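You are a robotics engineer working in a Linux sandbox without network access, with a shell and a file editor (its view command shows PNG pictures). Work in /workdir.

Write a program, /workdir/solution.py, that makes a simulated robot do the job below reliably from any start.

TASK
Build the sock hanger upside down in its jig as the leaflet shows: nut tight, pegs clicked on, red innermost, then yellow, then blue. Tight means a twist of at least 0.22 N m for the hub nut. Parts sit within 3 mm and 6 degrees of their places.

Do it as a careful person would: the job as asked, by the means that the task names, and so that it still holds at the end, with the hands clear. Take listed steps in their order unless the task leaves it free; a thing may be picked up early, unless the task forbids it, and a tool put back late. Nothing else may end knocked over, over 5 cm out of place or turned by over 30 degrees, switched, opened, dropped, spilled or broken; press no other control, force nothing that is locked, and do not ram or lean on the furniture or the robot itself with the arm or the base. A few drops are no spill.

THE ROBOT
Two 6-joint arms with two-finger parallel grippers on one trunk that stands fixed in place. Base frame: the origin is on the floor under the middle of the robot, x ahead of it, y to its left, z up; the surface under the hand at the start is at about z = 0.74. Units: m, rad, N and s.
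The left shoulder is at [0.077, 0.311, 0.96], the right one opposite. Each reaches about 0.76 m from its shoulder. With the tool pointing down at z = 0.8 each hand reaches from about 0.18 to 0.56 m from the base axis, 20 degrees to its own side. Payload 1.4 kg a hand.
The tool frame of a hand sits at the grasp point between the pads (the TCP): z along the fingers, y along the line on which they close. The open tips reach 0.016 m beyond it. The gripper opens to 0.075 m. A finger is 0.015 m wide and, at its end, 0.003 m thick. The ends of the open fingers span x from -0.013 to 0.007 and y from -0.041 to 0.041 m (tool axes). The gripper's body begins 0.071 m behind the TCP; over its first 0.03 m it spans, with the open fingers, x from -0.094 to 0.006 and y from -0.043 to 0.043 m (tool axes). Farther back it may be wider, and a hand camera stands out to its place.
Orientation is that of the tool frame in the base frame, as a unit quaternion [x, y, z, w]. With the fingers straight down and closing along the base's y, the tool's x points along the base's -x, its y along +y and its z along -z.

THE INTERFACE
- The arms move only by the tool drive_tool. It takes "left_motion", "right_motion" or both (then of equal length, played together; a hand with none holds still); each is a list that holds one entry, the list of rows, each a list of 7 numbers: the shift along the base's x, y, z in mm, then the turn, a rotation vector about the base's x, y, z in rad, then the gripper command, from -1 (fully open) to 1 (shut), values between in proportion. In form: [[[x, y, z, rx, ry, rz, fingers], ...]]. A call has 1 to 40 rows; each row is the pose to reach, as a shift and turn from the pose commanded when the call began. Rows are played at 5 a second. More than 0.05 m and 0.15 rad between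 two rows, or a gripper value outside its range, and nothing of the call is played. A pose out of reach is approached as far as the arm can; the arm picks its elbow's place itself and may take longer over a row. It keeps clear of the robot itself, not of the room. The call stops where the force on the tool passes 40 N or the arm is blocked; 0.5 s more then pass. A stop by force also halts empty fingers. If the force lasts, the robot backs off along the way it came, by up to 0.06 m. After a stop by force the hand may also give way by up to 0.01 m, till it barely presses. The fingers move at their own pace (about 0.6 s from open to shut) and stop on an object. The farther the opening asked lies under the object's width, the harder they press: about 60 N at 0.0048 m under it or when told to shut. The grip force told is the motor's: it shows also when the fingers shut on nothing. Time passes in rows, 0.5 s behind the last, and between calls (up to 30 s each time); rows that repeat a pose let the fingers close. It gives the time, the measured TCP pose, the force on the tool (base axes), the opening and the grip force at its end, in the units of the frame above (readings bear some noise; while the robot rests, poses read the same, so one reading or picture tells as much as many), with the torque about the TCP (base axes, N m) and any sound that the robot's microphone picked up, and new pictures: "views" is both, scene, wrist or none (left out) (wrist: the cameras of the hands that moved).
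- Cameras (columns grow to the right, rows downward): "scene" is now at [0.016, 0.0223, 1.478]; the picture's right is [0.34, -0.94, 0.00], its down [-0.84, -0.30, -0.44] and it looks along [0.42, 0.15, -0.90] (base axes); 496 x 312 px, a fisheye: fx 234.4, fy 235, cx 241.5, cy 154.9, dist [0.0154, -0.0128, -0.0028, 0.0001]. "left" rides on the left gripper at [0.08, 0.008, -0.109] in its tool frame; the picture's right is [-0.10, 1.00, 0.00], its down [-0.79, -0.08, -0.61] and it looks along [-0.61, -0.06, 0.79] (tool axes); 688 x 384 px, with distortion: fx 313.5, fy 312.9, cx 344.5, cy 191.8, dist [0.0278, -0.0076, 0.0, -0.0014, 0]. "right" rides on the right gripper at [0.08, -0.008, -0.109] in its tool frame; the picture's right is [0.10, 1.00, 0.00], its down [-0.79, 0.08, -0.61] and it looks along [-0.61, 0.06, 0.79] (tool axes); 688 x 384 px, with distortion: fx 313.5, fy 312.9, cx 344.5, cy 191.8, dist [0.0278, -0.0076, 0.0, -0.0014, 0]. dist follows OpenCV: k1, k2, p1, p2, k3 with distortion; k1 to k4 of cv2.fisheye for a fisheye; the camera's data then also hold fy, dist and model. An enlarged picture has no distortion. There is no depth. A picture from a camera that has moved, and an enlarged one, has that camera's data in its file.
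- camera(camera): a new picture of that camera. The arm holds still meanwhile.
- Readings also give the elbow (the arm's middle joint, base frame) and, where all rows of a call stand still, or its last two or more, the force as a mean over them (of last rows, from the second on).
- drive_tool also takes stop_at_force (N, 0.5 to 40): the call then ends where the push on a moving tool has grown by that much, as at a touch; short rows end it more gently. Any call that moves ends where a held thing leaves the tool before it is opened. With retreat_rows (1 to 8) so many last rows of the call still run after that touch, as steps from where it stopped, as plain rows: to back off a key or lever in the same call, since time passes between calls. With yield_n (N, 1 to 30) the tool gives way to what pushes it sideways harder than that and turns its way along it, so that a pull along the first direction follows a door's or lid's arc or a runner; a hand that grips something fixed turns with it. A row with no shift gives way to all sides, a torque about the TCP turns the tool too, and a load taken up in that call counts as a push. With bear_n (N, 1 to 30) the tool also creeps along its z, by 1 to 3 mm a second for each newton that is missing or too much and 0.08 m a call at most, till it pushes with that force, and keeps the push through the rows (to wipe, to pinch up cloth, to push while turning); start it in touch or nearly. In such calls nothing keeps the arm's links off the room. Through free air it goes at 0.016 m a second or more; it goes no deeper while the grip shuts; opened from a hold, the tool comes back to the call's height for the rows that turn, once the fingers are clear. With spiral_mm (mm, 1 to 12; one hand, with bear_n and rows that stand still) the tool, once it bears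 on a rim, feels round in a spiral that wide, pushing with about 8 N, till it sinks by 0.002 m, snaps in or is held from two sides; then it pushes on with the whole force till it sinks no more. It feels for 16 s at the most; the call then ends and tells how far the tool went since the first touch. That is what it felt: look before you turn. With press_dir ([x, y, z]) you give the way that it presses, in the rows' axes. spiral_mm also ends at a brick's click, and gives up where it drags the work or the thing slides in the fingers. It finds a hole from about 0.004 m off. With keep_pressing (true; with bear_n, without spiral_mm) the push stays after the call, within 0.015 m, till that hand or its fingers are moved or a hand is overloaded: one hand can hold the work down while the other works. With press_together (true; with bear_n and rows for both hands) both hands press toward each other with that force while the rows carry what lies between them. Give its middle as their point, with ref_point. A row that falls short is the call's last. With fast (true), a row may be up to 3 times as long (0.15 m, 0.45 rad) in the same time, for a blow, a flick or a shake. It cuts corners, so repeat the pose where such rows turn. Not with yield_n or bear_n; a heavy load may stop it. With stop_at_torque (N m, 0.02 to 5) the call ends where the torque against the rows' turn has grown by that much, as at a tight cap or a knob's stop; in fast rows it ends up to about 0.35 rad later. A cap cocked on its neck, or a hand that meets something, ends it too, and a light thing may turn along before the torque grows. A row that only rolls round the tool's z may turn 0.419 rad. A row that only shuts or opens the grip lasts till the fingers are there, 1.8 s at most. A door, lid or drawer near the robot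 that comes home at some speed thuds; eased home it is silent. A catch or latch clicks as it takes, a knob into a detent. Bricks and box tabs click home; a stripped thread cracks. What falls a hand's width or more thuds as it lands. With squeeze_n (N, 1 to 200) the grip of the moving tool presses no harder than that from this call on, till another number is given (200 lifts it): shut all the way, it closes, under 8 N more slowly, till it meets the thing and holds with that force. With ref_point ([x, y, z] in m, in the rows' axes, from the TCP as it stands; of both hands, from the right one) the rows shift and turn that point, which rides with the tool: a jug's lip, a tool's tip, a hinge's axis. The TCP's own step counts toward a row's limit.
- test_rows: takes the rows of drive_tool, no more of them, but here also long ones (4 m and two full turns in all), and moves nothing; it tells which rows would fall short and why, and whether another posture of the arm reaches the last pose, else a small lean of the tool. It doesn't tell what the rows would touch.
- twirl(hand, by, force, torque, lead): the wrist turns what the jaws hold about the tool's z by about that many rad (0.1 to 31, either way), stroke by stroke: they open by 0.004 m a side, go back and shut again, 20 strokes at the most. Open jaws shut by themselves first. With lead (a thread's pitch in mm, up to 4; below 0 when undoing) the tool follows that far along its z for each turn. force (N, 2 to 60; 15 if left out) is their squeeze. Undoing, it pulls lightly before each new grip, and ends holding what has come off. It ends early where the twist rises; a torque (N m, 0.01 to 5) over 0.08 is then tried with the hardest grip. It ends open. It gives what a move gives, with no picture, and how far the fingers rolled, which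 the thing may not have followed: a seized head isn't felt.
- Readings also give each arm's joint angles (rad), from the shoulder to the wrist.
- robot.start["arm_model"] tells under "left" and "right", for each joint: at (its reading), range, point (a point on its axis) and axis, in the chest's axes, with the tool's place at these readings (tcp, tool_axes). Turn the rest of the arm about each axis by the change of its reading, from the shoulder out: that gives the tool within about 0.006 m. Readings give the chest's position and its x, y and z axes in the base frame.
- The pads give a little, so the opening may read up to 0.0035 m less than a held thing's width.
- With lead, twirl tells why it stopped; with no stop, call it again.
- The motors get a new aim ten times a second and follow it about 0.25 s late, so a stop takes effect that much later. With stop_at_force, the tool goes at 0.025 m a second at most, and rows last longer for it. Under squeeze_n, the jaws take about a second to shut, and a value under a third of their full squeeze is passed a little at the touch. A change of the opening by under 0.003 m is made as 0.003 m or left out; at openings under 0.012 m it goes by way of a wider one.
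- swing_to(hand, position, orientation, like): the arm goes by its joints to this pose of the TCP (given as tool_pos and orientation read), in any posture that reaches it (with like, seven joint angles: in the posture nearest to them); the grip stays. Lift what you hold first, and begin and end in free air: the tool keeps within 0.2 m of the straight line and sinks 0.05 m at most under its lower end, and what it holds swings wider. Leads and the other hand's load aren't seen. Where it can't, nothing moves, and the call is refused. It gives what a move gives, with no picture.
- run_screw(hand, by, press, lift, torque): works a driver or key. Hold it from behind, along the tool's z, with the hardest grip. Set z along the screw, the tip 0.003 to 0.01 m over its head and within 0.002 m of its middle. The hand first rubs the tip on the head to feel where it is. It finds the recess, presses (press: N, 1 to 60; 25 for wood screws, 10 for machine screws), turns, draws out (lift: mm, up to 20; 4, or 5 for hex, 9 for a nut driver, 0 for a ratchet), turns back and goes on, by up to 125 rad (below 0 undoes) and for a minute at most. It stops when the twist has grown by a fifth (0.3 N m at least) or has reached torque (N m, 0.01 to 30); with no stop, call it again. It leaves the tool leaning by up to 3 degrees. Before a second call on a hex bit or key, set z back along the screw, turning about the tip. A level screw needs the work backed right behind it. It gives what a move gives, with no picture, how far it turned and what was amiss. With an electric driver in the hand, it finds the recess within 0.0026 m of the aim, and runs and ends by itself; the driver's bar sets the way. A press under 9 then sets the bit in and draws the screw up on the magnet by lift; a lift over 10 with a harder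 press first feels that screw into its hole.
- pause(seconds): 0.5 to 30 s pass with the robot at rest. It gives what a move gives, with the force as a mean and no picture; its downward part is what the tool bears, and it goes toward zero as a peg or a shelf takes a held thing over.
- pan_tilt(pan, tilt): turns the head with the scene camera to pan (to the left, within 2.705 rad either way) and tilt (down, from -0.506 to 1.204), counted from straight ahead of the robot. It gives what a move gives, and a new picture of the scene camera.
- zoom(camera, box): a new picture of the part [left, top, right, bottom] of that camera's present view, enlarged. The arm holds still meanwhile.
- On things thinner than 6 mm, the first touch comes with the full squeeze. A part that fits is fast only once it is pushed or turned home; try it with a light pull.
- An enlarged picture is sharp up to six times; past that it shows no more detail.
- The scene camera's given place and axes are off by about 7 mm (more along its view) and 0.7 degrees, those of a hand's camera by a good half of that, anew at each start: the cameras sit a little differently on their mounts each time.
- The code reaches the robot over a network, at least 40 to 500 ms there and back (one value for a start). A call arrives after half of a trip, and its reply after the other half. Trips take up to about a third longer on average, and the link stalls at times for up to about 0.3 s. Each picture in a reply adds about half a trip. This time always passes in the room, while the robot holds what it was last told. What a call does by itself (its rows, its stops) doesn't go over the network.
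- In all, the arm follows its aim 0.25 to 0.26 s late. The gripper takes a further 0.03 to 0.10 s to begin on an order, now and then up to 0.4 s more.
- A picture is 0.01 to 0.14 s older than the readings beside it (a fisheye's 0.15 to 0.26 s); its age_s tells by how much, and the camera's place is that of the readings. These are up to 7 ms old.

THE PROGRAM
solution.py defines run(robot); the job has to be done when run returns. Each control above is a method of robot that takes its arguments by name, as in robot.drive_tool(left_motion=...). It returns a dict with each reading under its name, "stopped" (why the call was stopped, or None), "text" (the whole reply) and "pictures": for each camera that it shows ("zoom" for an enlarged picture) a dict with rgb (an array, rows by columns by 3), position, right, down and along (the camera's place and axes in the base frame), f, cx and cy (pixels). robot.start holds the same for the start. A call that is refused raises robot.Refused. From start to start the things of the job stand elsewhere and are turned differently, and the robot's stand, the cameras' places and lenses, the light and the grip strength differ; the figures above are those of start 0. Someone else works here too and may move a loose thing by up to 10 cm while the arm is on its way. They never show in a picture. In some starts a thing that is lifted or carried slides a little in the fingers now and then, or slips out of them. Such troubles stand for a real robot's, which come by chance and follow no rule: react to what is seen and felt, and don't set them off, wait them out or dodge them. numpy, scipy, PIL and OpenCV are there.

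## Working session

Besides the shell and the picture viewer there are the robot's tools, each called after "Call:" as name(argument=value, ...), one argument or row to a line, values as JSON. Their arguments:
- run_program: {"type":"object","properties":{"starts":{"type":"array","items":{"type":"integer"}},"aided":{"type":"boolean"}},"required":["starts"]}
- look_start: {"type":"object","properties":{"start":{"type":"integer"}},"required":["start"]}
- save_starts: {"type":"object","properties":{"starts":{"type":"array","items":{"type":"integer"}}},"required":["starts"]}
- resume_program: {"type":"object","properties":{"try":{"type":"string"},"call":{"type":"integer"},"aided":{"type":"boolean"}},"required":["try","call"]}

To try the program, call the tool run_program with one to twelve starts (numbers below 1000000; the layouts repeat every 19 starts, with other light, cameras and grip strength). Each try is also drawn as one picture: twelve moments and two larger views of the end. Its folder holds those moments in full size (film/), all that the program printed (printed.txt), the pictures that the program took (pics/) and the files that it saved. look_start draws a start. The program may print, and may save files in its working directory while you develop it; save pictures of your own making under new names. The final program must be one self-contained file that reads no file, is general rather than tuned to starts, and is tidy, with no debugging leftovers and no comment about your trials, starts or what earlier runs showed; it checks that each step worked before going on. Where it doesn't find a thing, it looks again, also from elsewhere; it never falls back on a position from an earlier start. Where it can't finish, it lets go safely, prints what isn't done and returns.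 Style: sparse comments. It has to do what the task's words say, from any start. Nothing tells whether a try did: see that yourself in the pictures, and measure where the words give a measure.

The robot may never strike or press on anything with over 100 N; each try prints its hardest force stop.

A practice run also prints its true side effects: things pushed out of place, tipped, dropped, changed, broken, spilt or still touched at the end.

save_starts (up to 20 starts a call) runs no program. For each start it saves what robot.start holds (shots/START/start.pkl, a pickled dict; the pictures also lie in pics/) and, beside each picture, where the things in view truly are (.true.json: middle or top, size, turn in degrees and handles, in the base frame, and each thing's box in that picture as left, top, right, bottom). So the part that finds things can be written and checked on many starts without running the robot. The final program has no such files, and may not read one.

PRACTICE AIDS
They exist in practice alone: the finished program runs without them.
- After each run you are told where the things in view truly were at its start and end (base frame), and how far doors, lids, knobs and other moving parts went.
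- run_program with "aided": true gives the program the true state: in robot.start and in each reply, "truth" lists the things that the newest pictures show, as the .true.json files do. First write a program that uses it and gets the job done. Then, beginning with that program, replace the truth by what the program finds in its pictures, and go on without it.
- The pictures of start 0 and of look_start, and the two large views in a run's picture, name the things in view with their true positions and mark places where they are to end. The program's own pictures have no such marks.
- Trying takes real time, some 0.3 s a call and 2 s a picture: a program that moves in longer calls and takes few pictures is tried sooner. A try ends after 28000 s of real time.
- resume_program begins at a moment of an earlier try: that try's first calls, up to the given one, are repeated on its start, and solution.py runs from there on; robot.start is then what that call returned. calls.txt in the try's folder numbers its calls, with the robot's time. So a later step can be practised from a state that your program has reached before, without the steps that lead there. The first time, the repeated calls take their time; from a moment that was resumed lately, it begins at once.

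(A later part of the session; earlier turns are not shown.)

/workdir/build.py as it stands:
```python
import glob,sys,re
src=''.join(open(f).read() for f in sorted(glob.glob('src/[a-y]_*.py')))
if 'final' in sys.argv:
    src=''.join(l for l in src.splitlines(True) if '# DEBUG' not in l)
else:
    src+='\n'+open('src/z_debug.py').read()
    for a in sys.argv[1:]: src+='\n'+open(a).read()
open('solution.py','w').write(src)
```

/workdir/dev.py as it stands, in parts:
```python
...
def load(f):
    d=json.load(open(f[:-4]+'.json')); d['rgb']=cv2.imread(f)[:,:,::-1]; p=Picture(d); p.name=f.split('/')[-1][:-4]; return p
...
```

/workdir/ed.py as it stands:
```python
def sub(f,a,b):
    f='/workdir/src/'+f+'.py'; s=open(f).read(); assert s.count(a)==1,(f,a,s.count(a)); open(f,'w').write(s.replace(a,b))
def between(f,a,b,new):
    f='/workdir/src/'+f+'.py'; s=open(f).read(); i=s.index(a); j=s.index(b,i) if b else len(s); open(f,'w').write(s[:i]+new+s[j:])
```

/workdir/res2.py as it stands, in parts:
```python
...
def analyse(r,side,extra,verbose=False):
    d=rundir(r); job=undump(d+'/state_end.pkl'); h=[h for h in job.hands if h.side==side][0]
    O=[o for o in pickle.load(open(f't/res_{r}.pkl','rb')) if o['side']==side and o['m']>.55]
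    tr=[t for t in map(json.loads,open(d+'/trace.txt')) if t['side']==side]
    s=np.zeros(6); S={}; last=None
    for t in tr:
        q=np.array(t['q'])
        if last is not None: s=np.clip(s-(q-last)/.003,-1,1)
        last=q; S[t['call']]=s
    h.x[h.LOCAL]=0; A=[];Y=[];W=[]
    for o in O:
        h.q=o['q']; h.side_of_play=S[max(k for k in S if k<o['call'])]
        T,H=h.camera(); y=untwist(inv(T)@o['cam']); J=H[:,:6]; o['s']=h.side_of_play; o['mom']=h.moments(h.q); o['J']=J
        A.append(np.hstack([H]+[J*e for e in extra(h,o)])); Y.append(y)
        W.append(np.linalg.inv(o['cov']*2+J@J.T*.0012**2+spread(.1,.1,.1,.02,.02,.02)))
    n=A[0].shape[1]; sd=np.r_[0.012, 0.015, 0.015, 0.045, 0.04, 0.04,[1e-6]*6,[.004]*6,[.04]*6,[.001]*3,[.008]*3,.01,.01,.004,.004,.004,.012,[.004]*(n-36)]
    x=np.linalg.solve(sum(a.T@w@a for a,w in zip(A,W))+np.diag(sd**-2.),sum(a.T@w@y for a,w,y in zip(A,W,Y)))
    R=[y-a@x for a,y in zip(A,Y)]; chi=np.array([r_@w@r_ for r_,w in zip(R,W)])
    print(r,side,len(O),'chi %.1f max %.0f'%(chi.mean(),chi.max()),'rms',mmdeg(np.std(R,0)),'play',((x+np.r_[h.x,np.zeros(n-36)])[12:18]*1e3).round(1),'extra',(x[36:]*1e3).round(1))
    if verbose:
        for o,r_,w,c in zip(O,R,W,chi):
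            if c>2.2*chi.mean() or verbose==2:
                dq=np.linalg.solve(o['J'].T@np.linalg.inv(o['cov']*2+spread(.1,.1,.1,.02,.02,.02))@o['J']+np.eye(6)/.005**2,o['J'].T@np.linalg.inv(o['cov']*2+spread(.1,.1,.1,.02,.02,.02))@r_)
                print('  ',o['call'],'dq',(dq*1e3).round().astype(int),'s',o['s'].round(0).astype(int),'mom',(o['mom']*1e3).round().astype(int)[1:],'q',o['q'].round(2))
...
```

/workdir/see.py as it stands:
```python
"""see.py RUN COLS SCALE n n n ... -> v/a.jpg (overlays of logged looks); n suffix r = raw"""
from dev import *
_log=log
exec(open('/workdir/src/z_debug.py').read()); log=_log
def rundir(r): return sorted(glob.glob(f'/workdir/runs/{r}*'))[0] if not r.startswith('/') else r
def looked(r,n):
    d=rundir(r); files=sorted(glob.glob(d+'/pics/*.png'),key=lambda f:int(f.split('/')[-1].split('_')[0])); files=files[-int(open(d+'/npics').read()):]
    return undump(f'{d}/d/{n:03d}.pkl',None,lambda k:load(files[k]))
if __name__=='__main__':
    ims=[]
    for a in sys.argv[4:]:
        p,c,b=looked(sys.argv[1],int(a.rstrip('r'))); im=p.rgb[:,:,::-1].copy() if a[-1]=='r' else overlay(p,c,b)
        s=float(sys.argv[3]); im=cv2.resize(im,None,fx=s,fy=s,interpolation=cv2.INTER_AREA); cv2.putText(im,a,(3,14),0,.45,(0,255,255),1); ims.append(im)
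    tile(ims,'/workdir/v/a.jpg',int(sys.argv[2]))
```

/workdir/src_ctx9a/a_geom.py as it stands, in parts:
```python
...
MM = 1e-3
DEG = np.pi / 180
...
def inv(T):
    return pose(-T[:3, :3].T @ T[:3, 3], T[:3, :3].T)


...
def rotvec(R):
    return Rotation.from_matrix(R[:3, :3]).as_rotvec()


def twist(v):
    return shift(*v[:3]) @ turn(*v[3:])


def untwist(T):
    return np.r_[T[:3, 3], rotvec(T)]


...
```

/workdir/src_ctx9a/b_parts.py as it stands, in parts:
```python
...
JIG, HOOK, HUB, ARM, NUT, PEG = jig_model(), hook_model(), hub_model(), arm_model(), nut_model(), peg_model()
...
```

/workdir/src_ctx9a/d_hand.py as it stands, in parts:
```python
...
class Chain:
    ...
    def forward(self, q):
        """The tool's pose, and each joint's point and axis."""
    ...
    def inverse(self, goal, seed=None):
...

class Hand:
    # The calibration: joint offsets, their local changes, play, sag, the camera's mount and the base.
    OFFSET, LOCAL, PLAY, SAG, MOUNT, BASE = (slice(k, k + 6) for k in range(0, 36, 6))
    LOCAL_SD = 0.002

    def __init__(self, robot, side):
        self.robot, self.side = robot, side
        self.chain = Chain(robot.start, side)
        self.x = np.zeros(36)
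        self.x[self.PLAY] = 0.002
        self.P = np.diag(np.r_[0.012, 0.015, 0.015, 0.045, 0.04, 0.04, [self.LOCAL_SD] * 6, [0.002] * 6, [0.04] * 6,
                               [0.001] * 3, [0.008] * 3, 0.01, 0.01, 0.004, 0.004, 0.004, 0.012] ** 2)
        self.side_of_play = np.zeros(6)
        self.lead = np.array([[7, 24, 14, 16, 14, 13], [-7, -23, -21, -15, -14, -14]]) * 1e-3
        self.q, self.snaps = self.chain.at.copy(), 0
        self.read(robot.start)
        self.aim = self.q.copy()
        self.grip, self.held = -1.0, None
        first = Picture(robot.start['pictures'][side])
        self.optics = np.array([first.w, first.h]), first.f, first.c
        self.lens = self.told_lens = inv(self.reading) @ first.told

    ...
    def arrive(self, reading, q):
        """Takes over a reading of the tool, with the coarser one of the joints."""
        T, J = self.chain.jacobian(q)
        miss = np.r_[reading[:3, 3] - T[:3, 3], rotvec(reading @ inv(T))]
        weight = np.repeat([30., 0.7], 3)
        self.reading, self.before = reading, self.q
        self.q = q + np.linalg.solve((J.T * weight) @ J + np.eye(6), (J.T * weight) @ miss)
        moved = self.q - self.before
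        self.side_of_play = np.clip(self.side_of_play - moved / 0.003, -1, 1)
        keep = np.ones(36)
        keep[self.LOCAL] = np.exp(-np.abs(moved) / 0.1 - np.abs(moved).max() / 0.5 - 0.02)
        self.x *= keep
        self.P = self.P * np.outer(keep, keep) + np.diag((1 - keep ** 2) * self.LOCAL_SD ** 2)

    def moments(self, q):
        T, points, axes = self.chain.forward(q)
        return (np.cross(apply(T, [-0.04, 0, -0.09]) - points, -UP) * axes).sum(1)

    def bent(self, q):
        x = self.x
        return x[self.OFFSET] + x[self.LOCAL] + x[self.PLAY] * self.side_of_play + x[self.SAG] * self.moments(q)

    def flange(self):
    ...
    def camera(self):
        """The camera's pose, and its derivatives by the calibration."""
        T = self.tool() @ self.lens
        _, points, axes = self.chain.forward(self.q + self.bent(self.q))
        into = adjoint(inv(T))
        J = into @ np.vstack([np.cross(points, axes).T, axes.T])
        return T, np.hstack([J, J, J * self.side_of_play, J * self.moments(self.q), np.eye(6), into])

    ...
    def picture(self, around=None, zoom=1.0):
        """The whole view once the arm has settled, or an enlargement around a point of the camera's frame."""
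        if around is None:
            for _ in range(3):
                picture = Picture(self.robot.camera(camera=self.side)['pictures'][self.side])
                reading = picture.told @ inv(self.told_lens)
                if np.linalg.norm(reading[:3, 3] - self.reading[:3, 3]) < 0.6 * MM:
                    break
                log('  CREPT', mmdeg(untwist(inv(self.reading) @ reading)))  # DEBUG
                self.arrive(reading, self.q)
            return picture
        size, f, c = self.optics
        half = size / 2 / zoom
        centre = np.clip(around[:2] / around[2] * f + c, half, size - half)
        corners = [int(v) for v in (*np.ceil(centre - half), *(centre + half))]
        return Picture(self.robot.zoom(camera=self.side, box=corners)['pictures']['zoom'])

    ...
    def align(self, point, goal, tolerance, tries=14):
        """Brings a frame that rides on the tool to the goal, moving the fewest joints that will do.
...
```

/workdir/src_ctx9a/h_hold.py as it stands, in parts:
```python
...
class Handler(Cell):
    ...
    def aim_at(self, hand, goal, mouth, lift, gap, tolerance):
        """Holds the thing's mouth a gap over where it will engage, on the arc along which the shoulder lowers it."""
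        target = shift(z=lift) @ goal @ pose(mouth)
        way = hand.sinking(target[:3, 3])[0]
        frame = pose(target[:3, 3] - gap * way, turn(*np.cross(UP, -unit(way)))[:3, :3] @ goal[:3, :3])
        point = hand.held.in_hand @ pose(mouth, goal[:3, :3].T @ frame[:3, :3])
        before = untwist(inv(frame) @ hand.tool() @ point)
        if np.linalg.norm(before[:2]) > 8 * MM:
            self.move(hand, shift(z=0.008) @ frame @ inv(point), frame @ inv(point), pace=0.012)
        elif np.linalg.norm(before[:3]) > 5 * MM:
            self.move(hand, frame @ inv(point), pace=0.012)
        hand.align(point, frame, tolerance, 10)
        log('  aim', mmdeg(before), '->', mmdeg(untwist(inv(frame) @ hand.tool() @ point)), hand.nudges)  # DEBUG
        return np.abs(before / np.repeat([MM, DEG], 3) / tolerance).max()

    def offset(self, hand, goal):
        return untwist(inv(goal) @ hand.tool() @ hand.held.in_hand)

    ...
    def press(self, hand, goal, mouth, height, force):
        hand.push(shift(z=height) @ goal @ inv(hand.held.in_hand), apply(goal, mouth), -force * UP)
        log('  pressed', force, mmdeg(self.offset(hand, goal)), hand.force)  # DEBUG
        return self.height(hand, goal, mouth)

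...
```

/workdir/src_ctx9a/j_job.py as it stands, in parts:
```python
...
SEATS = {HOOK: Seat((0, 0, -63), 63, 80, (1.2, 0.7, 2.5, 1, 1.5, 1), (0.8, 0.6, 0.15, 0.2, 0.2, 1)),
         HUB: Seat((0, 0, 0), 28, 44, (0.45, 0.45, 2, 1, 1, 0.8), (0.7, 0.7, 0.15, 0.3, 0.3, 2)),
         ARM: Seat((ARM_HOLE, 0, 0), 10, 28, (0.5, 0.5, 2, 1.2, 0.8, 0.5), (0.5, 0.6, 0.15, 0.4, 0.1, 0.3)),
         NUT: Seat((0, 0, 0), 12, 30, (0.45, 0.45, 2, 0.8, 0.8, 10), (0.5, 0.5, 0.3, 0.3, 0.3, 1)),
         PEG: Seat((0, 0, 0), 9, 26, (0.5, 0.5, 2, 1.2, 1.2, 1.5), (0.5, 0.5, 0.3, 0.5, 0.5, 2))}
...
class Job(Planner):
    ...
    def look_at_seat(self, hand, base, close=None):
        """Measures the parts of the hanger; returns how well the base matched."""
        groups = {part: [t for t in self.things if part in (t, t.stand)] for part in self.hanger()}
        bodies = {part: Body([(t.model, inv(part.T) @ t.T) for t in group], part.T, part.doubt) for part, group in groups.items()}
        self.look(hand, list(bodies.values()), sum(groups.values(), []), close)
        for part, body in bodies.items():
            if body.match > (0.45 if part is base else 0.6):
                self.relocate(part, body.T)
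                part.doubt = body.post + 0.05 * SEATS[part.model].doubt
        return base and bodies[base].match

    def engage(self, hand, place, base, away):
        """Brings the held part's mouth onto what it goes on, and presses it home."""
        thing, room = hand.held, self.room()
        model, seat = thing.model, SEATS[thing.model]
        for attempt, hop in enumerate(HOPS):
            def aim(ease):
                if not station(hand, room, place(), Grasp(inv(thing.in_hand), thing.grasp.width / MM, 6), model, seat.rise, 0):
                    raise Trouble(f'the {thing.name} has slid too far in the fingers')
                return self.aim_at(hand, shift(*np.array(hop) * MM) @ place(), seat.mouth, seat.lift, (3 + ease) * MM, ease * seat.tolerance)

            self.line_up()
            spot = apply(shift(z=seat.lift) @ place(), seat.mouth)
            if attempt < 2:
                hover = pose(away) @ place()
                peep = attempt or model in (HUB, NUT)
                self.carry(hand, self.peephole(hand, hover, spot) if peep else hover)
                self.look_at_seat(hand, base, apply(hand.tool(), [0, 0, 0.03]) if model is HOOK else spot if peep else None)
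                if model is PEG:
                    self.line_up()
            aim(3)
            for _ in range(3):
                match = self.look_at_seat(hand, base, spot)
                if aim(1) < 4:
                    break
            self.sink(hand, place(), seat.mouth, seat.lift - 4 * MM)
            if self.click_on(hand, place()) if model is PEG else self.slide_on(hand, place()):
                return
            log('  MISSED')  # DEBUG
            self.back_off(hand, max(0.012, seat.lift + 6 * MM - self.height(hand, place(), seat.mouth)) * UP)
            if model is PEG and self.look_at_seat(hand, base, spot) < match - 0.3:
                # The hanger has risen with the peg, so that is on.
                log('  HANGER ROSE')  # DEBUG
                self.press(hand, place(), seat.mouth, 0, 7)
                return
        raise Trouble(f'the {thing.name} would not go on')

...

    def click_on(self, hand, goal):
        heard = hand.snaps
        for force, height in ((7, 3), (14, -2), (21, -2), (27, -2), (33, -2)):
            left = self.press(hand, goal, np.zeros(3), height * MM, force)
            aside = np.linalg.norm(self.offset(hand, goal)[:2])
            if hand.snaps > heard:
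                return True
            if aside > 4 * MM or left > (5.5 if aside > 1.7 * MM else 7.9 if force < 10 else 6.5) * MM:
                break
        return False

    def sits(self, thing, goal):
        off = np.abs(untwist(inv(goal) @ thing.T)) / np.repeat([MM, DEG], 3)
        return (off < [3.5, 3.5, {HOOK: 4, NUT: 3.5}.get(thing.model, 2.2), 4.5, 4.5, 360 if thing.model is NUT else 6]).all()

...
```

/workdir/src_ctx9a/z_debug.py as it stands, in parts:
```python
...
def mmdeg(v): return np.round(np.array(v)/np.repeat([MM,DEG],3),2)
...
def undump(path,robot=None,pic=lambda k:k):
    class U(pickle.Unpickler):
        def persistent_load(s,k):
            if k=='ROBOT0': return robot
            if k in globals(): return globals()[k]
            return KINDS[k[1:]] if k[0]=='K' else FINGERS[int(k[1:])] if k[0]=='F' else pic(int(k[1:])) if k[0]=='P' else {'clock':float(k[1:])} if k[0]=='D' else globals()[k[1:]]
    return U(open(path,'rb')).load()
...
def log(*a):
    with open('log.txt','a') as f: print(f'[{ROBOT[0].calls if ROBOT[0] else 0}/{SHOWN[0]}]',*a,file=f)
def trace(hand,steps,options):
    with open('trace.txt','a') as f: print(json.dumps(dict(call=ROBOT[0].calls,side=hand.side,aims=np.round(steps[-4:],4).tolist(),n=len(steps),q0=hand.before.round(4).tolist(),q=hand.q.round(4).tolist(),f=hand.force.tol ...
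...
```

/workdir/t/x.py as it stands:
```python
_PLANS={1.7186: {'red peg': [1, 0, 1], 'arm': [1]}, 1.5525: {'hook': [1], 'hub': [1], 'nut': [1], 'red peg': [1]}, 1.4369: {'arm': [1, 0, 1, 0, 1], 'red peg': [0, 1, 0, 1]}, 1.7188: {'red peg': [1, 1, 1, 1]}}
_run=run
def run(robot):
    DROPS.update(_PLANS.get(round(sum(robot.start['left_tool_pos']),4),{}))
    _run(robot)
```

```bash
cd /workdir && python3 - <<'EOF'
from res2 import *
for r,side in (('032_start57','left'),('032_start60','left'),('032_start62','left'),('031_start41','left'),('031_start46','right'),('032_start61','left')):
    job=undump(rundir(r)+'/state_end.pkl'); h=[h for h in job.hands if h.side==side][0]
    print(r,side,'OFF',(h.x[:6]*1e3).round(),'SAG',(h.x[18:24]*1e3).round(),'BASE',(h.x[30:]*1e3).round())
    O=[o for o in pickle.load(open(f't/res_{r}.pkl','rb')) if o['side']==side and o['m']>.55 and np.sqrt(np.trace(o['cov'][:3,:3]))<.0008]
    if r[-2:] in('57','60'):
      for o in sorted(O,key=lambda o:o['q'][2])[:30:1 if r[-2:]=='57' else 2][:14]:
        T=o['cam']@inv(h.lens); F=h.chain.forward(o['q'])[0]; q=h.chain.inverse(T,o['q'])
        print('   ',o['call'],o['q'].round(2),'err',((T-F)[:3,3]/MM).round(1),(rotvec(inv(F)@T)/DEG).round(1),'dq',None if q is None else ((q-o['q'])*1e3).round())
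EOF
```

```text
032_start57 left OFF [  3. -17.   7. -49.  14.  16.] SAG [ 0. 23. -6. 19. 71. -1.] BASE [-26.  -0.  -0.   3.  -0.   8.]
    694 [ 0.42  1.05  0.57  0.97  1.39 -0.28] err [-12.8   3.6   5.3] [-2.3 -2.3 -1.3] dq [  10. -191.  352. -213.   34.   40.]
    677 [ 0.42  1.03  0.64  0.9   1.38 -0.28] err [-15.    2.2   5.2] [-2.2 -2.2 -1.1] dq [  15. -180.  329. -200.   36.   40.]
    669 [ 0.42  1.01  0.65  0.89  1.38 -0.28] err [-15.3   2.    5.7] [-2.2 -2.3 -1.1] dq [  15. -179.  325. -198.   36.   40.]
    657 [ 0.41  1.    0.69  0.87  1.36 -0.29] err [-16.6   1.3   5.1] [-2.1 -2.1 -1. ] dq [  17. -171.  311. -188.   35.   41.]
    513 [ 0.49  0.92  0.84  0.79  1.42 -0.21] err [-18.7  -1.6   5.9] [-1.6 -2.3 -0.9] dq [  25. -146.  255. -157.   35.   43.]
    54 [ 1.    1.04  0.89  0.96  2.4  -1.98] err [-24.2  -5.1   4.6] [-1.2  1.1 -3.1] dq [ 48. -55.  97. -31.  22.  94.]
    462 [ 0.58  0.87  0.91  0.77  1.48 -0.14] err [-19.1  -3.9   5.8] [-1.4 -2.3 -0.9] dq [  33. -126.  216. -136.   38.   47.]
    488 [ 0.71  0.79  0.99  1.02  1.55 -0.03] err [-19.2  -6.9   3.6] [-1.1 -2.9 -1.2] dq [  42. -111.  183. -123.   34.   61.]
    63 [ 1.    1.01  1.02  0.82  2.42 -2.03] err [-24.1  -4.4   5. ] [-1.1  1.2 -3.2] dq [ 47. -49.  85. -23.  25.  94.]
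    74 [ 0.99  1.06  1.08  0.72  2.43 -2.03] err [-24.2  -4.6   4.9] [-1.2  1.2 -3.1] dq [ 48. -46.  82. -23.  24.  95.]
032_start60 left OFF [ -7.   2. -21. 108.  -1. -15.] SAG [ 0. 22. 24. 88. 39.  2.] BASE [ 31.   0.  -9.   2. -11.  -6.]
    325 [1.   1.18 0.42 1.26 2.05 1.23] err [  1.   22.3 -15.6] [-5.5  1.9  3.3] dq None
    331 [0.92 1.32 0.55 0.95 2.04 1.15] err [  1.9  21.3 -16.1] [-6.1  1.9  2.3] dq None
    676 [ 0.4   0.83  0.88  0.97  1.41 -0.4 ] err [ -3.   10.6 -13. ] [ 2.2  5.6 -0.6] dq [ -15.  128. -206.  187.   -3.  -21.]
    737 [ 0.3   0.8   0.96  0.83  1.31 -0.48] err [ -2.8   6.3 -14.2] [ 2.8  5.5 -1.3] dq [  -9.  137. -226.  203.   -3.  -15.]
    340 [0.75 0.83 1.05 1.14 2.08 1.55] err [ 6.8 14.9 -8.6] [-5.  -0.3  3.4] dq [ -29.  103. -158.  137.    7.  -45.]
    372 [0.74 0.84 1.06 1.11 2.08 1.53] err [ 6.1 16.2 -8.1] [-4.4 -0.4  3.6] dq [ -29.   83. -122.  111.    9.  -53.]
    423 [0.74 0.85 1.07 1.1  2.08 1.53] err [ 6.8 16.  -8.3] [-4.8 -0.5  3.5] dq [ -29.   94. -142.  126.   10.  -47.]
    256 [ 0.85  0.8   1.08  1.16  1.57 -1.55] err [ 9.7 16.4 -7.8] [6.1 0.2 0.5] dq [ -37.  111. -171.  168.    2.  -47.]
    431 [0.74 0.83 1.09 1.09 2.08 1.54] err [ 6.5 16.4 -8.1] [-4.4 -0.3  3.4] dq [ -31.   79. -114.  105.    7.  -52.]
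    472 [ 0.48  0.71  1.1   0.85  1.42 -0.33] err [  2.1   9.7 -11.4] [ 1.7  5.3 -0.2] dq [ -17.  111. -172.  162.   -3.  -28.]
    56 [0.34 0.8  1.19 1.06 0.92 1.57] err [ 6.2  6.7 -6.9] [-4.4 -0.6 -3.1] dq [ -15.  112. -181.  177.   10.  -23.]
    448 [ 0.2   0.75  1.22  0.98  1.2  -1.29] err [-1.   3.8 -6.5] [ 5.1  1.5 -1.7] dq [  -7.  111. -180.  171.    0.  -14.]
    69 [0.34 0.84 1.29 0.94 0.91 1.57] err [ 6.4  5.6 -6.7] [-4.5 -0.5 -3. ] dq [ -13.  108. -180.  180.   10.  -25.]
    707 [ 0.3   0.68  1.53  0.75  1.32 -1.21] err [ 2.2  6.5 -4.6] [ 4.9  2.1 -0.8] dq [ -14.   93. -149.  155.    3.  -23.]
032_start62 left OFF [ 10.   2.  15. -64.  21.  10.] SAG [ 0. 10. 12. 94. 78.  1.] BASE [  0.   6.  -0.   4. -15.  -9.]
031_start41 left OFF [ -7.   1. -23. 108.  -3. -12.] SAG [  0.  31.  23. 139.  38.   2.] BASE [ 30.  -1.  -9.   2. -12.  -6.]
031_start46 right OFF [  3.  -7.   9. -65.   1.  76.] SAG [ 0. 18. 19. 34. -8.  1.] BASE [-6. -5.  1. -4. -7. -0.]
032_start61 left OFF [  1.  -1.  10. -17. -16.  35.] SAG [ 0. 18.  4. 67. 60. -0.] BASE [  3.   5.  -1.   2. -15.  -2.]
```

```bash
cd /workdir && sed -i 's/A.append(np.hstack(\[H\]+\[J\*e for e in extra(h,o)\]))/o["H"]=H; A.append(np.hstack([H]+[J*e if e.ndim==1 else e for e in extra(h,o)]))/' res2.py && python3 - <<'EOF'
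from res2 import *
g=lambda q:np.clip((.8-q)/.3,0,1)*4
for r,side in (('032_start57','left'),('032_start60','left'),('032_start62','left'),('031_start41','left'),('031_start46','right'),('032_start72','left')):
    analyse(r,side,lambda h,o:[np.full(6,g(o['q'][2]))],r[-2:] in('60','46'))
    analyse(r,side,lambda h,o:[o['H'][:,30:33]*g(o['q'][2])])
EOF
grep -n "def station" -A42 src/f_plan.py
```

```text
032_start57 left 34 chi 1.8 max 7 rms [0.65 0.65 0.49 0.1  0.08 0.07] play [ 0.6  0.2 -0.1 -0.1 -0.8 -0.1] extra [-4.6  3.6 -6.3  1.3  0.9  0.3]
032_start57 left 34 chi 5.1 max 31 rms [0.63 0.63 0.65 0.1  0.25 0.07] play [ 0.7  0.4  0.1  0.4 -1.  -1.2] extra [ 1.9  1.3 -0.1]
032_start60 left 57 chi 17.4 max 57 rms [1.31 0.87 0.91 0.21 0.24 0.18] play [0.5 0.7 0.8 0.1 0.  0.9] extra [ 2.3 -6.6 14.2 -1.6 -1.3  7.5]
   331 dq [ 1  1 -3  0  5 11] s [ 1  1 -1  1  1 -1] mom [552 296  44 -29   0] q [0.92 1.32 0.55 0.95 2.04 1.15]
   389 dq [-1 -6 11 -8  1 -6] s [-1  1 -1  1 -1 -1] mom [463 268  17 -34   0] q [0.74 0.83 1.08 1.1  2.08 1.54]
   431 dq [ -2  -5  11 -11  -1  -5] s [-1 -1  1 -1 -1 -1] mom [463 268  17 -34   0] q [0.74 0.83 1.09 1.09 2.08 1.54]
   446 dq [-1 -7  6  0 -4  7] s [ 1  1  1 -1  1  1] mom [459 297  47 -29   0] q [0.74 0.66 1.28 0.85 2.03 1.08]
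   670 dq [ 0 -4  5  7  1  4] s [-1 -1  1 -1 -1 -1] mom [505 314  65  10   0] q [ 0.4   0.81  0.85  1.01  1.41 -0.41]
   676 dq [ 0 -3 10  2  2  4] s [-1 -1 -1 -1 -1 -1] mom [509 314  63  10   0] q [ 0.4   0.83  0.88  0.97  1.41 -0.4 ]
   737 dq [ 2 -2  5  5  3  7] s [-1 -1 -1  1 -1 -1] mom [516 326  74  15   0] q [ 0.3   0.8   0.96  0.83  1.31 -0.48]
032_start60 left 57 chi 20.6 max 107 rms [1.31 0.85 0.99 0.24 0.31 0.19] play [ 0.1  0.7  0.9  0.3 -0.2  0.9] extra [-2.5 -0.1 -0.2]
032_start62 left 33 chi 5.9 max 48 rms [1.2  1.02 0.48 0.13 0.16 0.16] play [ 0.8 -0.1 -0.2 -0.5 -0.3 -0.4] extra [-3.   2.7  1.1 -2.1 -1.6 -2.4]
032_start62 left 33 chi 5.4 max 29 rms [0.98 1.05 0.56 0.14 0.17 0.17] play [ 0.9 -0.  -0.4 -0.6 -0.3 -0.6] extra [ 1.7  0.4 -0.8]
031_start41 left 53 chi 15.1 max 67 rms [1.02 0.93 1.01 0.16 0.15 0.17] play [ 0.9  0.8 -0.4  0.4  0.1  0.7] extra [  2.2 -16.5  35.3 -14.3  -1.4   5.5]
031_start41 left 53 chi 15.6 max 74 rms [0.96 0.92 1.07 0.18 0.16 0.18] play [ 0.7  0.7 -0.4  0.5 -0.4  0.7] extra [-2.5  0.7 -0.7]
031_start46 right 55 chi 14.5 max 165 rms [1.1  0.57 0.48 0.09 0.23 0.13] play [1.2 0.  0.6 0.2 0.3 0.3] extra [  0.1  18.3 -31.3  14.8  -0.8  -1.4]
   307 dq [ -1   7 -11   6  -1  -2] s [-1 -1  1 -1  1  1] mom [507 277  25  48   0] q [ 0.52  1.06  0.66  1.22  0.82 -1.28]
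   314 dq [  0   9 -11   6  -1  -3] s [ 0  1 -1  1  1  1] mom [504 277  25  49   0] q [ 0.52  1.04  0.77  1.14  0.81 -1.28]
   346 dq [-1  5 -8 10 -3 -5] s [ 1 -1  1 -1  1  1] mom [505 278  26  48   0] q [ 0.52  1.03  0.81  1.1   0.82 -1.29]
   363 dq [  1  -6  15 -13   1   8] s [ 1 -1  1 -1  1  1] mom [503 277  25  49   0] q [ 0.52  1.03  0.83  1.09  0.81 -1.29]
   381 dq [ 1 -5 11 -9  2  8] s [ 1 -1  1 -1  1  1] mom [503 277  25  48   0] q [ 0.52  1.03  0.83  1.08  0.82 -1.28]
   398 dq [ 1 -4  9 -8  1  7] s [ 1 -1  1 -1  1  1] mom [504 277  25  48   0] q [ 0.52  1.03  0.83  1.08  0.82 -1.29]
   415 dq [  1  -5  13 -10   1   9] s [ 1 -1  1 -1  1  1] mom [504 277  25  48   0] q [ 0.52  1.03  0.83  1.07  0.82 -1.29]
   433 dq [ -1   6 -12  19  -4 -13] s [ 1 -1  1 -1  1  1] mom [505 277  25  49   0] q [ 0.52  1.04  0.83  1.07  0.81 -1.28]
   455 dq [ 3 -3  4 -5  8 -1] s [ 0  1  1 -1  0  0] mom [486 330  91  16   0] q [ 0.62  0.63  1.51  0.31  1.28 -0.37]
031_start46 right 55 chi 14.9 max 165 rms [1.11 0.59 0.48 0.1  0.24 0.13] play [1.  0.1 0.7 0.2 0.4 0.4] extra [ 2.2  0.7 -0.3]
032_start72 left 45 chi 4.7 max 28 rms [0.95 0.89 0.97 0.12 0.15 0.14] play [ 0.   0.2  0.1  0.7 -0.6 -0.2] extra [-0.8  2.7 -6.1  5.  -0.4  1.4]
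032_start72 left 45 chi 5.9 max 63 rms [0.93 1.06 1.09 0.14 0.18 0.18] play [-0.   0.3  0.4  0.4 -0.6 -0.2] extra [-0.2  0.1  0.4]
202:def station(hand, room, T, grasp, model, rise=0.03, slack=0.06):
203-    """Whether the hand can work with the part at T: returns a cost and the shift to where it comes in from, or None."""
204-    tool = T @ grasp.T
205-    if tool[2, 2] > -0.3:
206-        return None
207-    points = hand_skin(grasp.opening)
208-    empty = apply(tool, points)
209-    q = hand.solve(tool, slack=slack) if room.depth(empty, SNUG) < (0 if slack else 2 * MM) else None
210-    need = 3 * MM if slack else -4 * MM
211-    if q is None or trunk_gap(hand, q, points) < need:
212-        return None
213-    loaded = np.vstack([empty, apply(T, SKINS[model])])
214-    for way in [unit(UP - tool[2, 1] * tool[:3, 1])] + [-tool[:3, 2]] * int(loaded[:, 2].min() < TABLE + 0.01):
215-        far = clearing(room, empty, loaded, way, rise)
216-        if far is None:
217-            continue
218-        away = (rise if far == np.inf else far) * way
219-        above = hand.solve(pose(away) @ tool, q, slack=slack / 2)
220-        gap = -1 if above is None else min(trunk_gap(hand, k, points) for k in (q, (q + above) / 2, above))
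221-        if gap >= need:
222-            left = min(hand.chain.slack(q), hand.chain.slack(above) + 0.03)
223-            upper = empty[points[:, 2] < -0.02]
224-            risks = room.depth(upper, CLOSE) > 0, room.depth(upper, WIDE) > 0, far == np.inf, gap < 0.012
225-            return 0.12 / (left + 0.05) + np.dot(risks, (0.8, 0.2, 3, 1)), away
226-    return None
```

```bash
cd /workdir && cat > /tmp/e.py <<'EOF'
from ed import *
sub('d_hand',"""    # The calibration: joint offsets, their local changes, play, sag, the camera's mount and the base.
    OFFSET, LOCAL, PLAY, SAG, MOUNT, BASE = (slice(k, k + 6) for k in range(0, 36, 6))
""","""    # The calibration: joint offsets, their local changes, play, sag, the camera's mount, the base, offsets near full stretch.
    OFFSET, LOCAL, PLAY, SAG, MOUNT, BASE, FAR = (slice(k, k + 6) for k in range(0, 42, 6))
""")
sub('d_hand',"self.x = np.zeros(36)","self.x = np.zeros(42)")
sub('d_hand',"""        self.P = np.diag(np.r_[0.012, 0.015, 0.015, 0.045, 0.04, 0.04, [self.LOCAL_SD] * 6, [0.002] * 6, [0.04] * 6,
                               [0.001] * 3, [0.008] * 3, 0.01, 0.01, 0.004, 0.004, 0.004, 0.012] ** 2)
""","""        self.P = np.diag(np.r_[0.012, 0.015, 0.015, 0.045, 0.04, 0.04, [self.LOCAL_SD] * 6, [0.002] * 6, [0.04] * 6,
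                               [0.001] * 3, [0.008] * 3, 0.013, 0.01, 0.004, 0.004, 0.006, 0.012, [0.008] * 6] ** 2)
""")
sub('d_hand',"keep = np.ones(36)","keep = np.ones(len(self.x))")
sub('d_hand',"""        return x[self.OFFSET] + x[self.LOCAL] + x[self.PLAY] * self.side_of_play + x[self.SAG] * self.moments(q)
""","""        return x[self.OFFSET] + x[self.LOCAL] + x[self.PLAY] * self.side_of_play + x[self.SAG] * self.moments(q) + x[self.FAR] * stretch(q)
""")
sub('d_hand',"np.eye(6), into])","np.eye(6), into, J * stretch(self.q)])")
sub('d_hand',"class Hand:\n","""def stretch(q):
    return np.clip((0.8 - q[2]) / 0.3, 0, 1)


class Hand:
""")
sub('d_hand',"""                if np.linalg.norm(reading[:3, 3] - self.reading[:3, 3]) < 0.6 * MM:
                    break
                log('  CREPT', mmdeg(untwist(inv(self.reading) @ reading)))  # DEBUG
""","""                crept = untwist(inv(self.reading) @ reading)
                if np.linalg.norm(crept[:3]) < 0.65 * MM:
                    self.told_lens = twist(0.15 * crept) @ self.told_lens
                    break
                log('  CREPT', mmdeg(crept))  # DEBUG
""")
sub('h_hold','''on the arc along which the shoulder lowers it."""''','''on the arc along which the shoulder lowers it.

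        Returns whether it got there by a small correction."""''')
sub('h_hold',"        hand.align(point, frame, tolerance, 10)\n","        arrived = hand.align(point, frame, tolerance, 10)\n")
sub('h_hold',"        return np.abs(before / np.repeat([MM, DEG], 3) / tolerance).max()\n","        return arrived and np.abs(before / np.repeat([MM, DEG], 3) / tolerance).max() < 4\n")
sub('j_job','''        """Measures the parts of the hanger; returns how well the base matched."""
''','''        """Measures the parts of the hanger, above all the base, which takes the held part."""
''')
sub('j_job',"        return base and bodies[base].match\n","")
sub('j_job',"""                match = self.look_at_seat(hand, base, spot)
                if aim(1) < 4:
""","""                self.look_at_seat(hand, base, spot)
                if aim(1):
""")
sub('j_job',"        model, seat = thing.model, SEATS[thing.model]\n","        model, seat, heard = thing.model, SEATS[thing.model], hand.snaps\n")
sub('j_job',"self.click_on(hand, place()) if","self.click_on(hand, place(), heard) if")
between('j_job',"            if model is PEG and self.look_at_seat","                self.press(hand, place(), seat.mouth, 0, 7)","""            if model is PEG and hand.snaps > heard:
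                # A late click: the hanger has risen with the peg.
                log('  HANGER ROSE')  # DEBUG
""")
between('j_job',"    def click_on","    def sits","""    def click_on(self, hand, goal, heard):
        \"\"\"Presses ever harder till a click is heard, unless the peg stays high or slides off the stud.\"\"\"
        for force in (7, 14, 21, 27, 33):
            left = self.press(hand, goal, np.zeros(3), (3 if force < 10 else -2) * MM, force) / MM
            aside = np.linalg.norm(self.offset(hand, goal)[:2]) / MM
            if hand.snaps > heard:
                return True
            straight, askew = (7.9, 5.5) if force < 10 else (6.5, 2.9)
            if aside > 4 or left > (askew if aside > 1.9 else straight):
                break
        return False

""")
EOF
python3 - < /tmp/e.py; python3 build.py; cat mkdrops.py; grep -h -E "TROUBLE Lost the .* slipped" -r runs/0[23]*/log.txt -H | cut -c1-120; sed -n 1,200p src/f_plan.py
```

```text
import pickle,sys
plans=eval(sys.argv[1]); z={n:round(sum(pickle.load(open(f'shots/{n}/start.pkl','rb'))['left_tool_pos']),4) for n in plans}
open('t/x.py','w').write(open('t/drops.py').read().replace('__PLANS__',repr({z[n]:p for n,p in plans.items()}))); print(z)
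runs/027_start14/log.txt:[173/55] TROUBLE Lost the arm slipped out of the fingers
runs/028_start24/log.txt:[483/116] TROUBLE Lost the yellow peg slipped out of the fingers
runs/030_start0/log.txt:[201/54] TROUBLE Lost the arm slipped out of the fingers
runs/030_start1/log.txt:[240/63] TROUBLE Lost the arm slipped out of the fingers
runs/030_start21/log.txt:[164/49] TROUBLE Lost the arm slipped out of the fingers
runs/030_start21/log.txt:[833/191] TROUBLE Lost the blue peg slipped out of the fingers
runs/031_start53/log.txt:[142/37] TROUBLE Lost the arm slipped out of the fingers
runs/031_start53/log.txt:[237/62] TROUBLE Lost the arm slipped out of the fingers
runs/031_start56/log.txt:[122/34] TROUBLE Lost the arm slipped out of the fingers
runs/032_start60/log.txt:[178/45] TROUBLE Lost the arm slipped out of the fingers
runs/032_start72/log.txt:[189/53] TROUBLE Lost the arm slipped out of the fingers


# ---------------------------------------------------------------- keeping clear

CELL = 2 * MM
MAP_CORNER, MAP_SHAPE = np.array([-0.1, -0.9]), (550, 900)
SNUG, CLOSE, WIDE = 2.5 * MM, 8 * MM, 17 * MM
CRUISE = 0.11


def skin(solids, spacing):
    """Points spread over the surfaces of convex solids."""
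    points = []
    for solid in solids:
        for a, b, c in solid[ConvexHull(solid).simplices]:
            n = 1 + int(2 * max(np.linalg.norm(b - a), np.linalg.norm(c - a), np.linalg.norm(c - b)) / spacing)
            u, v = np.array([(i, j) for i in range(n + 1) for j in range(n + 1 - i)]).T / n
            points.append(a + np.outer(u, b - a) + np.outer(v, c - a))
    points = np.vstack([np.vstack(solids)] + points)
    return points[np.unique(np.round(points / spacing), axis=0, return_index=True)[1]]


FINGER_SKIN = {s: skin(m.solids, 5 * MM) for s, m in FINGERS.items()}
PALM_SKIN = skin(PALM.solids + [s * MM for s in (box(66, 98, -21, 21, -130, -98), box(0, 80, -14, 14, -140, -112),
                                                 lathe([(42, -140), (42, -215)], -44, 0, 12))], 14 * MM)


def hand_skin(opening):
    return np.vstack([FINGER_SKIN[s] + [0, s * opening / 2, 0] for s in (1, -1)] + [PALM_SKIN])


# What the robot keeps off its own trunk, whatever the opening.
GUARD = np.vstack([hand_skin(FULL_OPEN), skin([box(-102, 0, -64, 64, -75, -46) * MM], 16 * MM)])


def trunk_gap(hand, q, points):
    """The room to spare between the robot's trunk and points that ride on the tool."""
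    X = apply(hand.chain.forward(q)[0], np.vstack([points, GUARD]))
    if X[:, 0].min() < 0.2:
        X = np.vstack([X, apply(hand.tool(q), points)])
    X = X[X[:, 0] < 0.2, None]
    return np.linalg.norm(np.maximum(0, np.maximum(TRUNK[:, 0] - X, X - TRUNK[:, 1])), axis=2).min(initial=0.04) - 6 * MM


def raise_heights(heights, solid):
    planes = ConvexHull(solid).equations
    low = np.clip(((solid.min(0)[:2] - MAP_CORNER) / CELL).astype(int), 0, MAP_SHAPE)
    high = np.clip(((solid.max(0)[:2] - MAP_CORNER) / CELL).astype(int) + 2, 0, MAP_SHAPE)
    window = heights[low[0]:high[0], low[1]:high[1]]
    cells = (np.moveaxis(np.indices(window.shape), 0, 2) + low) * CELL + MAP_CORNER
    nz = np.where(np.abs(planes[:, 2]) < 1e-4, 1e-4, planes[:, 2])
    z = -(cells @ planes[:, :2].T + planes[:, 3] - 0.5 * CELL * np.hypot(planes[:, 0], planes[:, 1])) / nz
    top, bottom = z[..., nz > 0].min(2), z[..., nz < 0].max(2)
    np.maximum(window, np.where(top > bottom, np.minimum(top, solid[:, 2].max()), 0), out=window)


class Room:
    """The height of whatever stands at each spot of the table."""

    def __init__(self, solids):
        heights = np.full(MAP_SHAPE, TABLE)
        for solid in solids:
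            raise_heights(heights, solid)
        self.maps = {}
        for margin, over in ((SNUG, 0.8 * MM), (CLOSE, CLOSE), (WIDE, 1.3 * WIDE)):
            disc = cv2.getStructuringElement(cv2.MORPH_ELLIPSE, (2 * int(round(margin / CELL)) + 1,) * 2)
            self.maps[margin] = cv2.dilate(heights.astype(np.float32), disc) + over

    def depth(self, points, margin):
        """How far the points would have to rise to keep the margin."""
        i, j = np.clip(((points[:, :2] - MAP_CORNER) / CELL + 0.5).astype(int), 0, np.array(MAP_SHAPE) - 1).T
        return (self.maps[margin][i, j] - points[:, 2]).max()

    def meet(self, eye, ray):
        """Where a ray comes down on the table, or on what stands there."""
        return next((X for X in eye + np.outer(np.arange(0.1, 1.4, 0.004), ray) if self.depth(X[None], SNUG) > -8 * MM), eye + 1.4 * ray)

    def route(self, hand, goal, points):
        """Joint way points to the goal on which the points, riding on the tool, stay clear; or None."""
        start = hand.q
        fixed = inv(hand.chain.forward(goal + hand.bent(goal))[0]) @ inv(twist(hand.x[hand.BASE])) @ hand.tool(goal)
        base, bend = twist(hand.x[hand.BASE]), hand.bent(goal)
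        spots = [hand.tool(q)[:2, 3] for q in (start, goal)]

        def clear(q, floor, near):
            T = base @ hand.chain.forward(q + bend)[0] @ fixed
            X = apply(T, points)
            ends = min(np.linalg.norm((q - e) * JOINT_LEVERS) for e in (start, goal))
            aside = min(np.linalg.norm(T[:2, 3] - spot) for spot in spots)
            margin, gap = (WIDE, 0.012) if ends > 3.5 * near else (CLOSE, 0.002) if ends > near else (SNUG, -0.0055)
            return (X[:, 2].min() > TABLE + min(floor, 1.5 * (aside - 0.04))
                    and self.depth(X, margin) < 0 and trunk_gap(hand, q, points) > gap)

        def passable(path, *care):
            for a, b in zip(path, path[1:]):
                n = 2 + int(np.linalg.norm((b - a) * JOINT_LEVERS) / 0.008)
                if not all(clear(q, *care) for q in a + np.outer(rng.permutation(n) + 0.5, b - a) / n):
                    return False
            return True

        def exits(q):
            outs = [[]] + [[hand.shifted(q, [0.05, 0, 0.02])]] * int(trunk_gap(hand, hand.shifted(q, 0.04 * UP), points) < 0.015)
            return [out + [hand.shifted([q, *out][-1], lift * UP)] for lift in (0, 0.03, 0.06, 0.1, 0.15, 0.22) for out in outs]

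        rng, ups, downs = np.random.default_rng(1), exits(start), [way[::-1] for way in exits(goal)]
        paths = [[start, *up, *down, goal] for up, down in product(ups, downs)]
        for _ in range(300):
            via = hand.shifted(start + (goal - start) * rng.uniform(0.2, 0.8) + rng.normal(0, 0.2, 6), rng.uniform(0, 0.2) * UP)
            if hand.chain.slack(via) > 0.01:
                paths.append([start, *ups[rng.integers(len(ups) - 2)], via, *downs[rng.integers(len(downs) - 2)], goal])
        paths.sort(key=lambda p: np.linalg.norm(np.diff(p, axis=0) * JOINT_LEVERS, axis=1).sum() + 0.1 * len(p))
        cares = (CRUISE, 0.015), (CRUISE, 0.04), (0, 0.04), (0, 0.1)
        return next((p[1:] for care in cares for p in paths if passable(p, *care)), None)


# ---------------------------------------------------------------- ways to hold the parts

class Grasp:
    """The tool's pose in a part's frame, the width between the pads, and how much wider they open (mm).

    Pads that close askew turn the part; seated is the grasp that they then have."""

    def __init__(self, T, width, spare, cost=0.0, seated=None):
        self.T, self.width, self.cost, self.seated = T, width * MM, cost, seated or self
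        self.opening = min(FULL_OPEN, (width + spare) * MM)

    def fits(self, model):
        return all(model.distance(apply(T, hand_skin(w))).min() > 0.7 * MM
                   for T, w in ((self.seated.T, self.width + 3 * MM), (self.T, self.opening)))

    def clears(self, rest):
        """Whether the hand stays off the table when the part is at this pose on it."""
        return apply(rest @ self.T, hand_skin(self.opening))[:, 2].min() > 0.8 * MM


def fan(at, bearing, width, depth, tilts, spare=14, cost=0.0, roll=0, skew=None):
    """Grasps that lean about a closing line through `at`, which lies `depth` from the tips (mm and degrees)."""
    def tool(tilt, about_x=0, about_z=0):
        line = pose(np.array(at) * MM) @ turn(x=roll * DEG) @ turn(z=(bearing + about_z - 90) * DEG) @ turn(x=about_x * DEG)
        return line @ turn(y=np.pi + tilt * DEG) @ shift(z=(depth - 16) * MM)

    if skew is None:
        return [Grasp(tool(tilt), width, spare, cost + (tilt / 50) ** 2) for tilt in tilts]
    return [Grasp(tool(tilt, *skew), width, spare, cost + np.abs(skew).sum() / 15, Grasp(tool(tilt), width, 8)) for tilt in tilts]


def fitting(grasps):
    return {model: [g for g in options if g.fits(model)] for model, options in grasps.items()}


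TILTS, SLANTS, SIDEWAYS = np.arange(-60, 61, 7.5), np.arange(30, 61, 7.5), np.arange(45, 136, 15)
ARM_SPOTS = (-38, 0), (-10, 0.2), (20, 0.6), (45, 1.0)
GRASPS = fitting({
    HOOK: [g for a, side in product(np.arange(-60, 61, 15), (0, 180))
           for g in fan((0, 0, 21), a + side, 8, 6, np.arange(-90, 91, 7.5), spare=16, cost=(a * DEG) ** 2)],
    HUB: [g for a in (0, -15, 15) for g in fan((0, 0, 10), 45 + a, 64, 4.5, TILTS, cost=abs(a) / 25)],
    NUT: fan((0, 0, 13.5), 0, 32, 6, TILTS, spare=18),
    ARM: [g for (x, cost), side in product(ARM_SPOTS, (90, -90)) for g in fan((x, 0, 8), side, 14, 3, TILTS, cost=cost)],
    PEG: fan((0, 0, 55), 0, 14, 8, TILTS) + fan((0, 0, 56), 90, 12, 8, TILTS, cost=0.3)
    + [g for s in (1, -1) for g in fan((0, -2 * s, 54), 0, 14, 3, s * SLANTS, cost=2) + fan((s, 0, 54), 90, 12, 3, s * SLANTS, cost=2)]})
# These only serve to lay a part down elsewhere.
MAKESHIFTS = fitting({
    ARM: [g for x, side, roll in product((-72, -60, -45, 0, 45, 60, 72), (90, -90), (-20, -10, 0, 10, 20)) for tilt in TILTS
          for g in fan((x, 0, 9), side, 14, 2.5, [tilt], 14, 0.5 + abs(x) / 50 + (tilt / 50) ** 2, skew=(roll, 0))]
    + [g for x, side, roll, skew in product((-42, 2, 47), (90, -90), (-90, 90), (0, -15, 15))
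       for g in fan((x, -3.5 * np.sign(roll), 6), side, 12, 3, TILTS[2:-2:2], cost=abs(x) / 50, roll=roll, skew=(skew, 0))]
    + [g for x, a, tilt in product(STUDS, range(0, 360, 20), (-45, -37, -30, -15, 0, 15, 30, 37, 45))
       for g in fan((x, 0, 16 + abs(tilt) / 15), a, 6, 2, [tilt], 14, 2.5 + abs(x) / 50)]
    + [g for x, a, z in product(STUDS, (0, 180), (19, 22.5))
       for g in fan((x, 0, z), a, 6, 2.5, (-90, -75, -60, 60, 75, 90), 14, abs(x) / 50 + (z - 19) / 4)],
    PEG: [g for s, skew in product((1, -1), product((0, -22, 22), repeat=2))
          for g in fan((0, -s, 57), 0, 14, 4, s * SIDEWAYS, 16, 2, skew=skew) + fan((0, 0, 57), 90, 12, 4, s * SIDEWAYS, 16, 2, skew=skew)]
    + [g for a in range(0, 360, 20) for g in fan((0, 0, 6), a, 14, 3.5, SIDEWAYS, 12, 3, skew=(0, 0))]})
SYMMETRY = {HOOK: 1, HUB: 4, NUT: 24, ARM: 1, PEG: 2}
SKINS = {model: skin(model.solids, 4 * MM) for model in GRASPS}


def alike(model, T):
    return [T @ turn(z=-2 * np.pi * k / SYMMETRY[model]) for k in range(SYMMETRY[model])]


def releases(kind):
    """Poses in which a part may be let go on the table, each with the one that it will come to; the best come first."""
    first, *others = (T for T, _ in kind.rests[:{HUB: 1, NUT: 1, PEG: 2}.get(kind.model)])
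    leaning = [shift(z=0.002) @ resting(ARM, roll) for roll in (-33, 33) if kind.model is ARM]
    return [(T, first) for T in [first] + leaning] + [(T, T) for T in others]


def clearing(room, empty, loaded, way, least):
    """How far the hand and its load go along the way to be well clear: inf if hemmed in, None if they meet something."""
    if way[2] > 0.999:
        far = max(least, room.depth(loaded, CLOSE) + 0.012)
        return far if far < 0.14 else np.inf
    for far in np.arange(0.005, 0.1, 0.005):
        if room.depth((loaded if far > 0.012 else empty) + far * way, SNUG) > 1.5 * MM:
            return None
        if far * way[2] >= 0.7 * least and room.depth(loaded + far * way, CLOSE) < -0.008:
            return far
    return np.inf
```

```bash
cd /workdir && cat t/drops.py && python3 mkdrops.py "{7:{'hook':[1],'red peg':[1]},8:{'hub':[1],'yellow peg':[0,1]},9:{'nut':[1],'blue peg':[1]},10:{'arm':[0,1],'red peg':[0,0,1]},11:{'hook':[1],'hub':[1],'nut':[1]},12:{'nut':[1],'yellow peg':[1],'blue peg':[0,0,0,1]},18:{'arm':[1],'red peg':[0,1]},0:{'hub':[1],'red peg':[1]},3:{'nut':[1],'yellow peg':[0,0,1]},15:{'hook':[1],'blue peg':[0,1]},13:{'arm':[0,0,1],'yellow peg':[0,0,0,1]},2:{'hub':[1],'arm':[0,0,0,1],'blue peg':[0,0,1]}}" && python3 build.py && python3 feas.py runs/012_start1 && python3 build.py t/x.py
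```

```text
_PLANS=__PLANS__
_run=run
def run(robot):
    DROPS.update(_PLANS.get(round(sum(robot.start['left_tool_pos']),4),{}))
    _run(robot)
{7: 1.7399, 8: 1.5508, 9: 1.7189, 10: 1.5461, 11: 1.7194, 12: 1.7439, 18: 1.7207, 0: 1.7186, 3: 1.7177, 15: 1.7123, 13: 1.7082, 2: 1.4369}
{'hook': 418, 'hub': 51, 'nut': 16, 'arm': 125, 'peg': 54}
start1 h:l45 h:r15 a:r15 a:r15 a:l38 a:l15 n:r45 span135 r:r23 r:r23 r:l38 r:l23 y:l30 y:l23 y:r30 y:r23 b:r38 b:r22 b:l30 b:l15 sim 598 cpu 71
```

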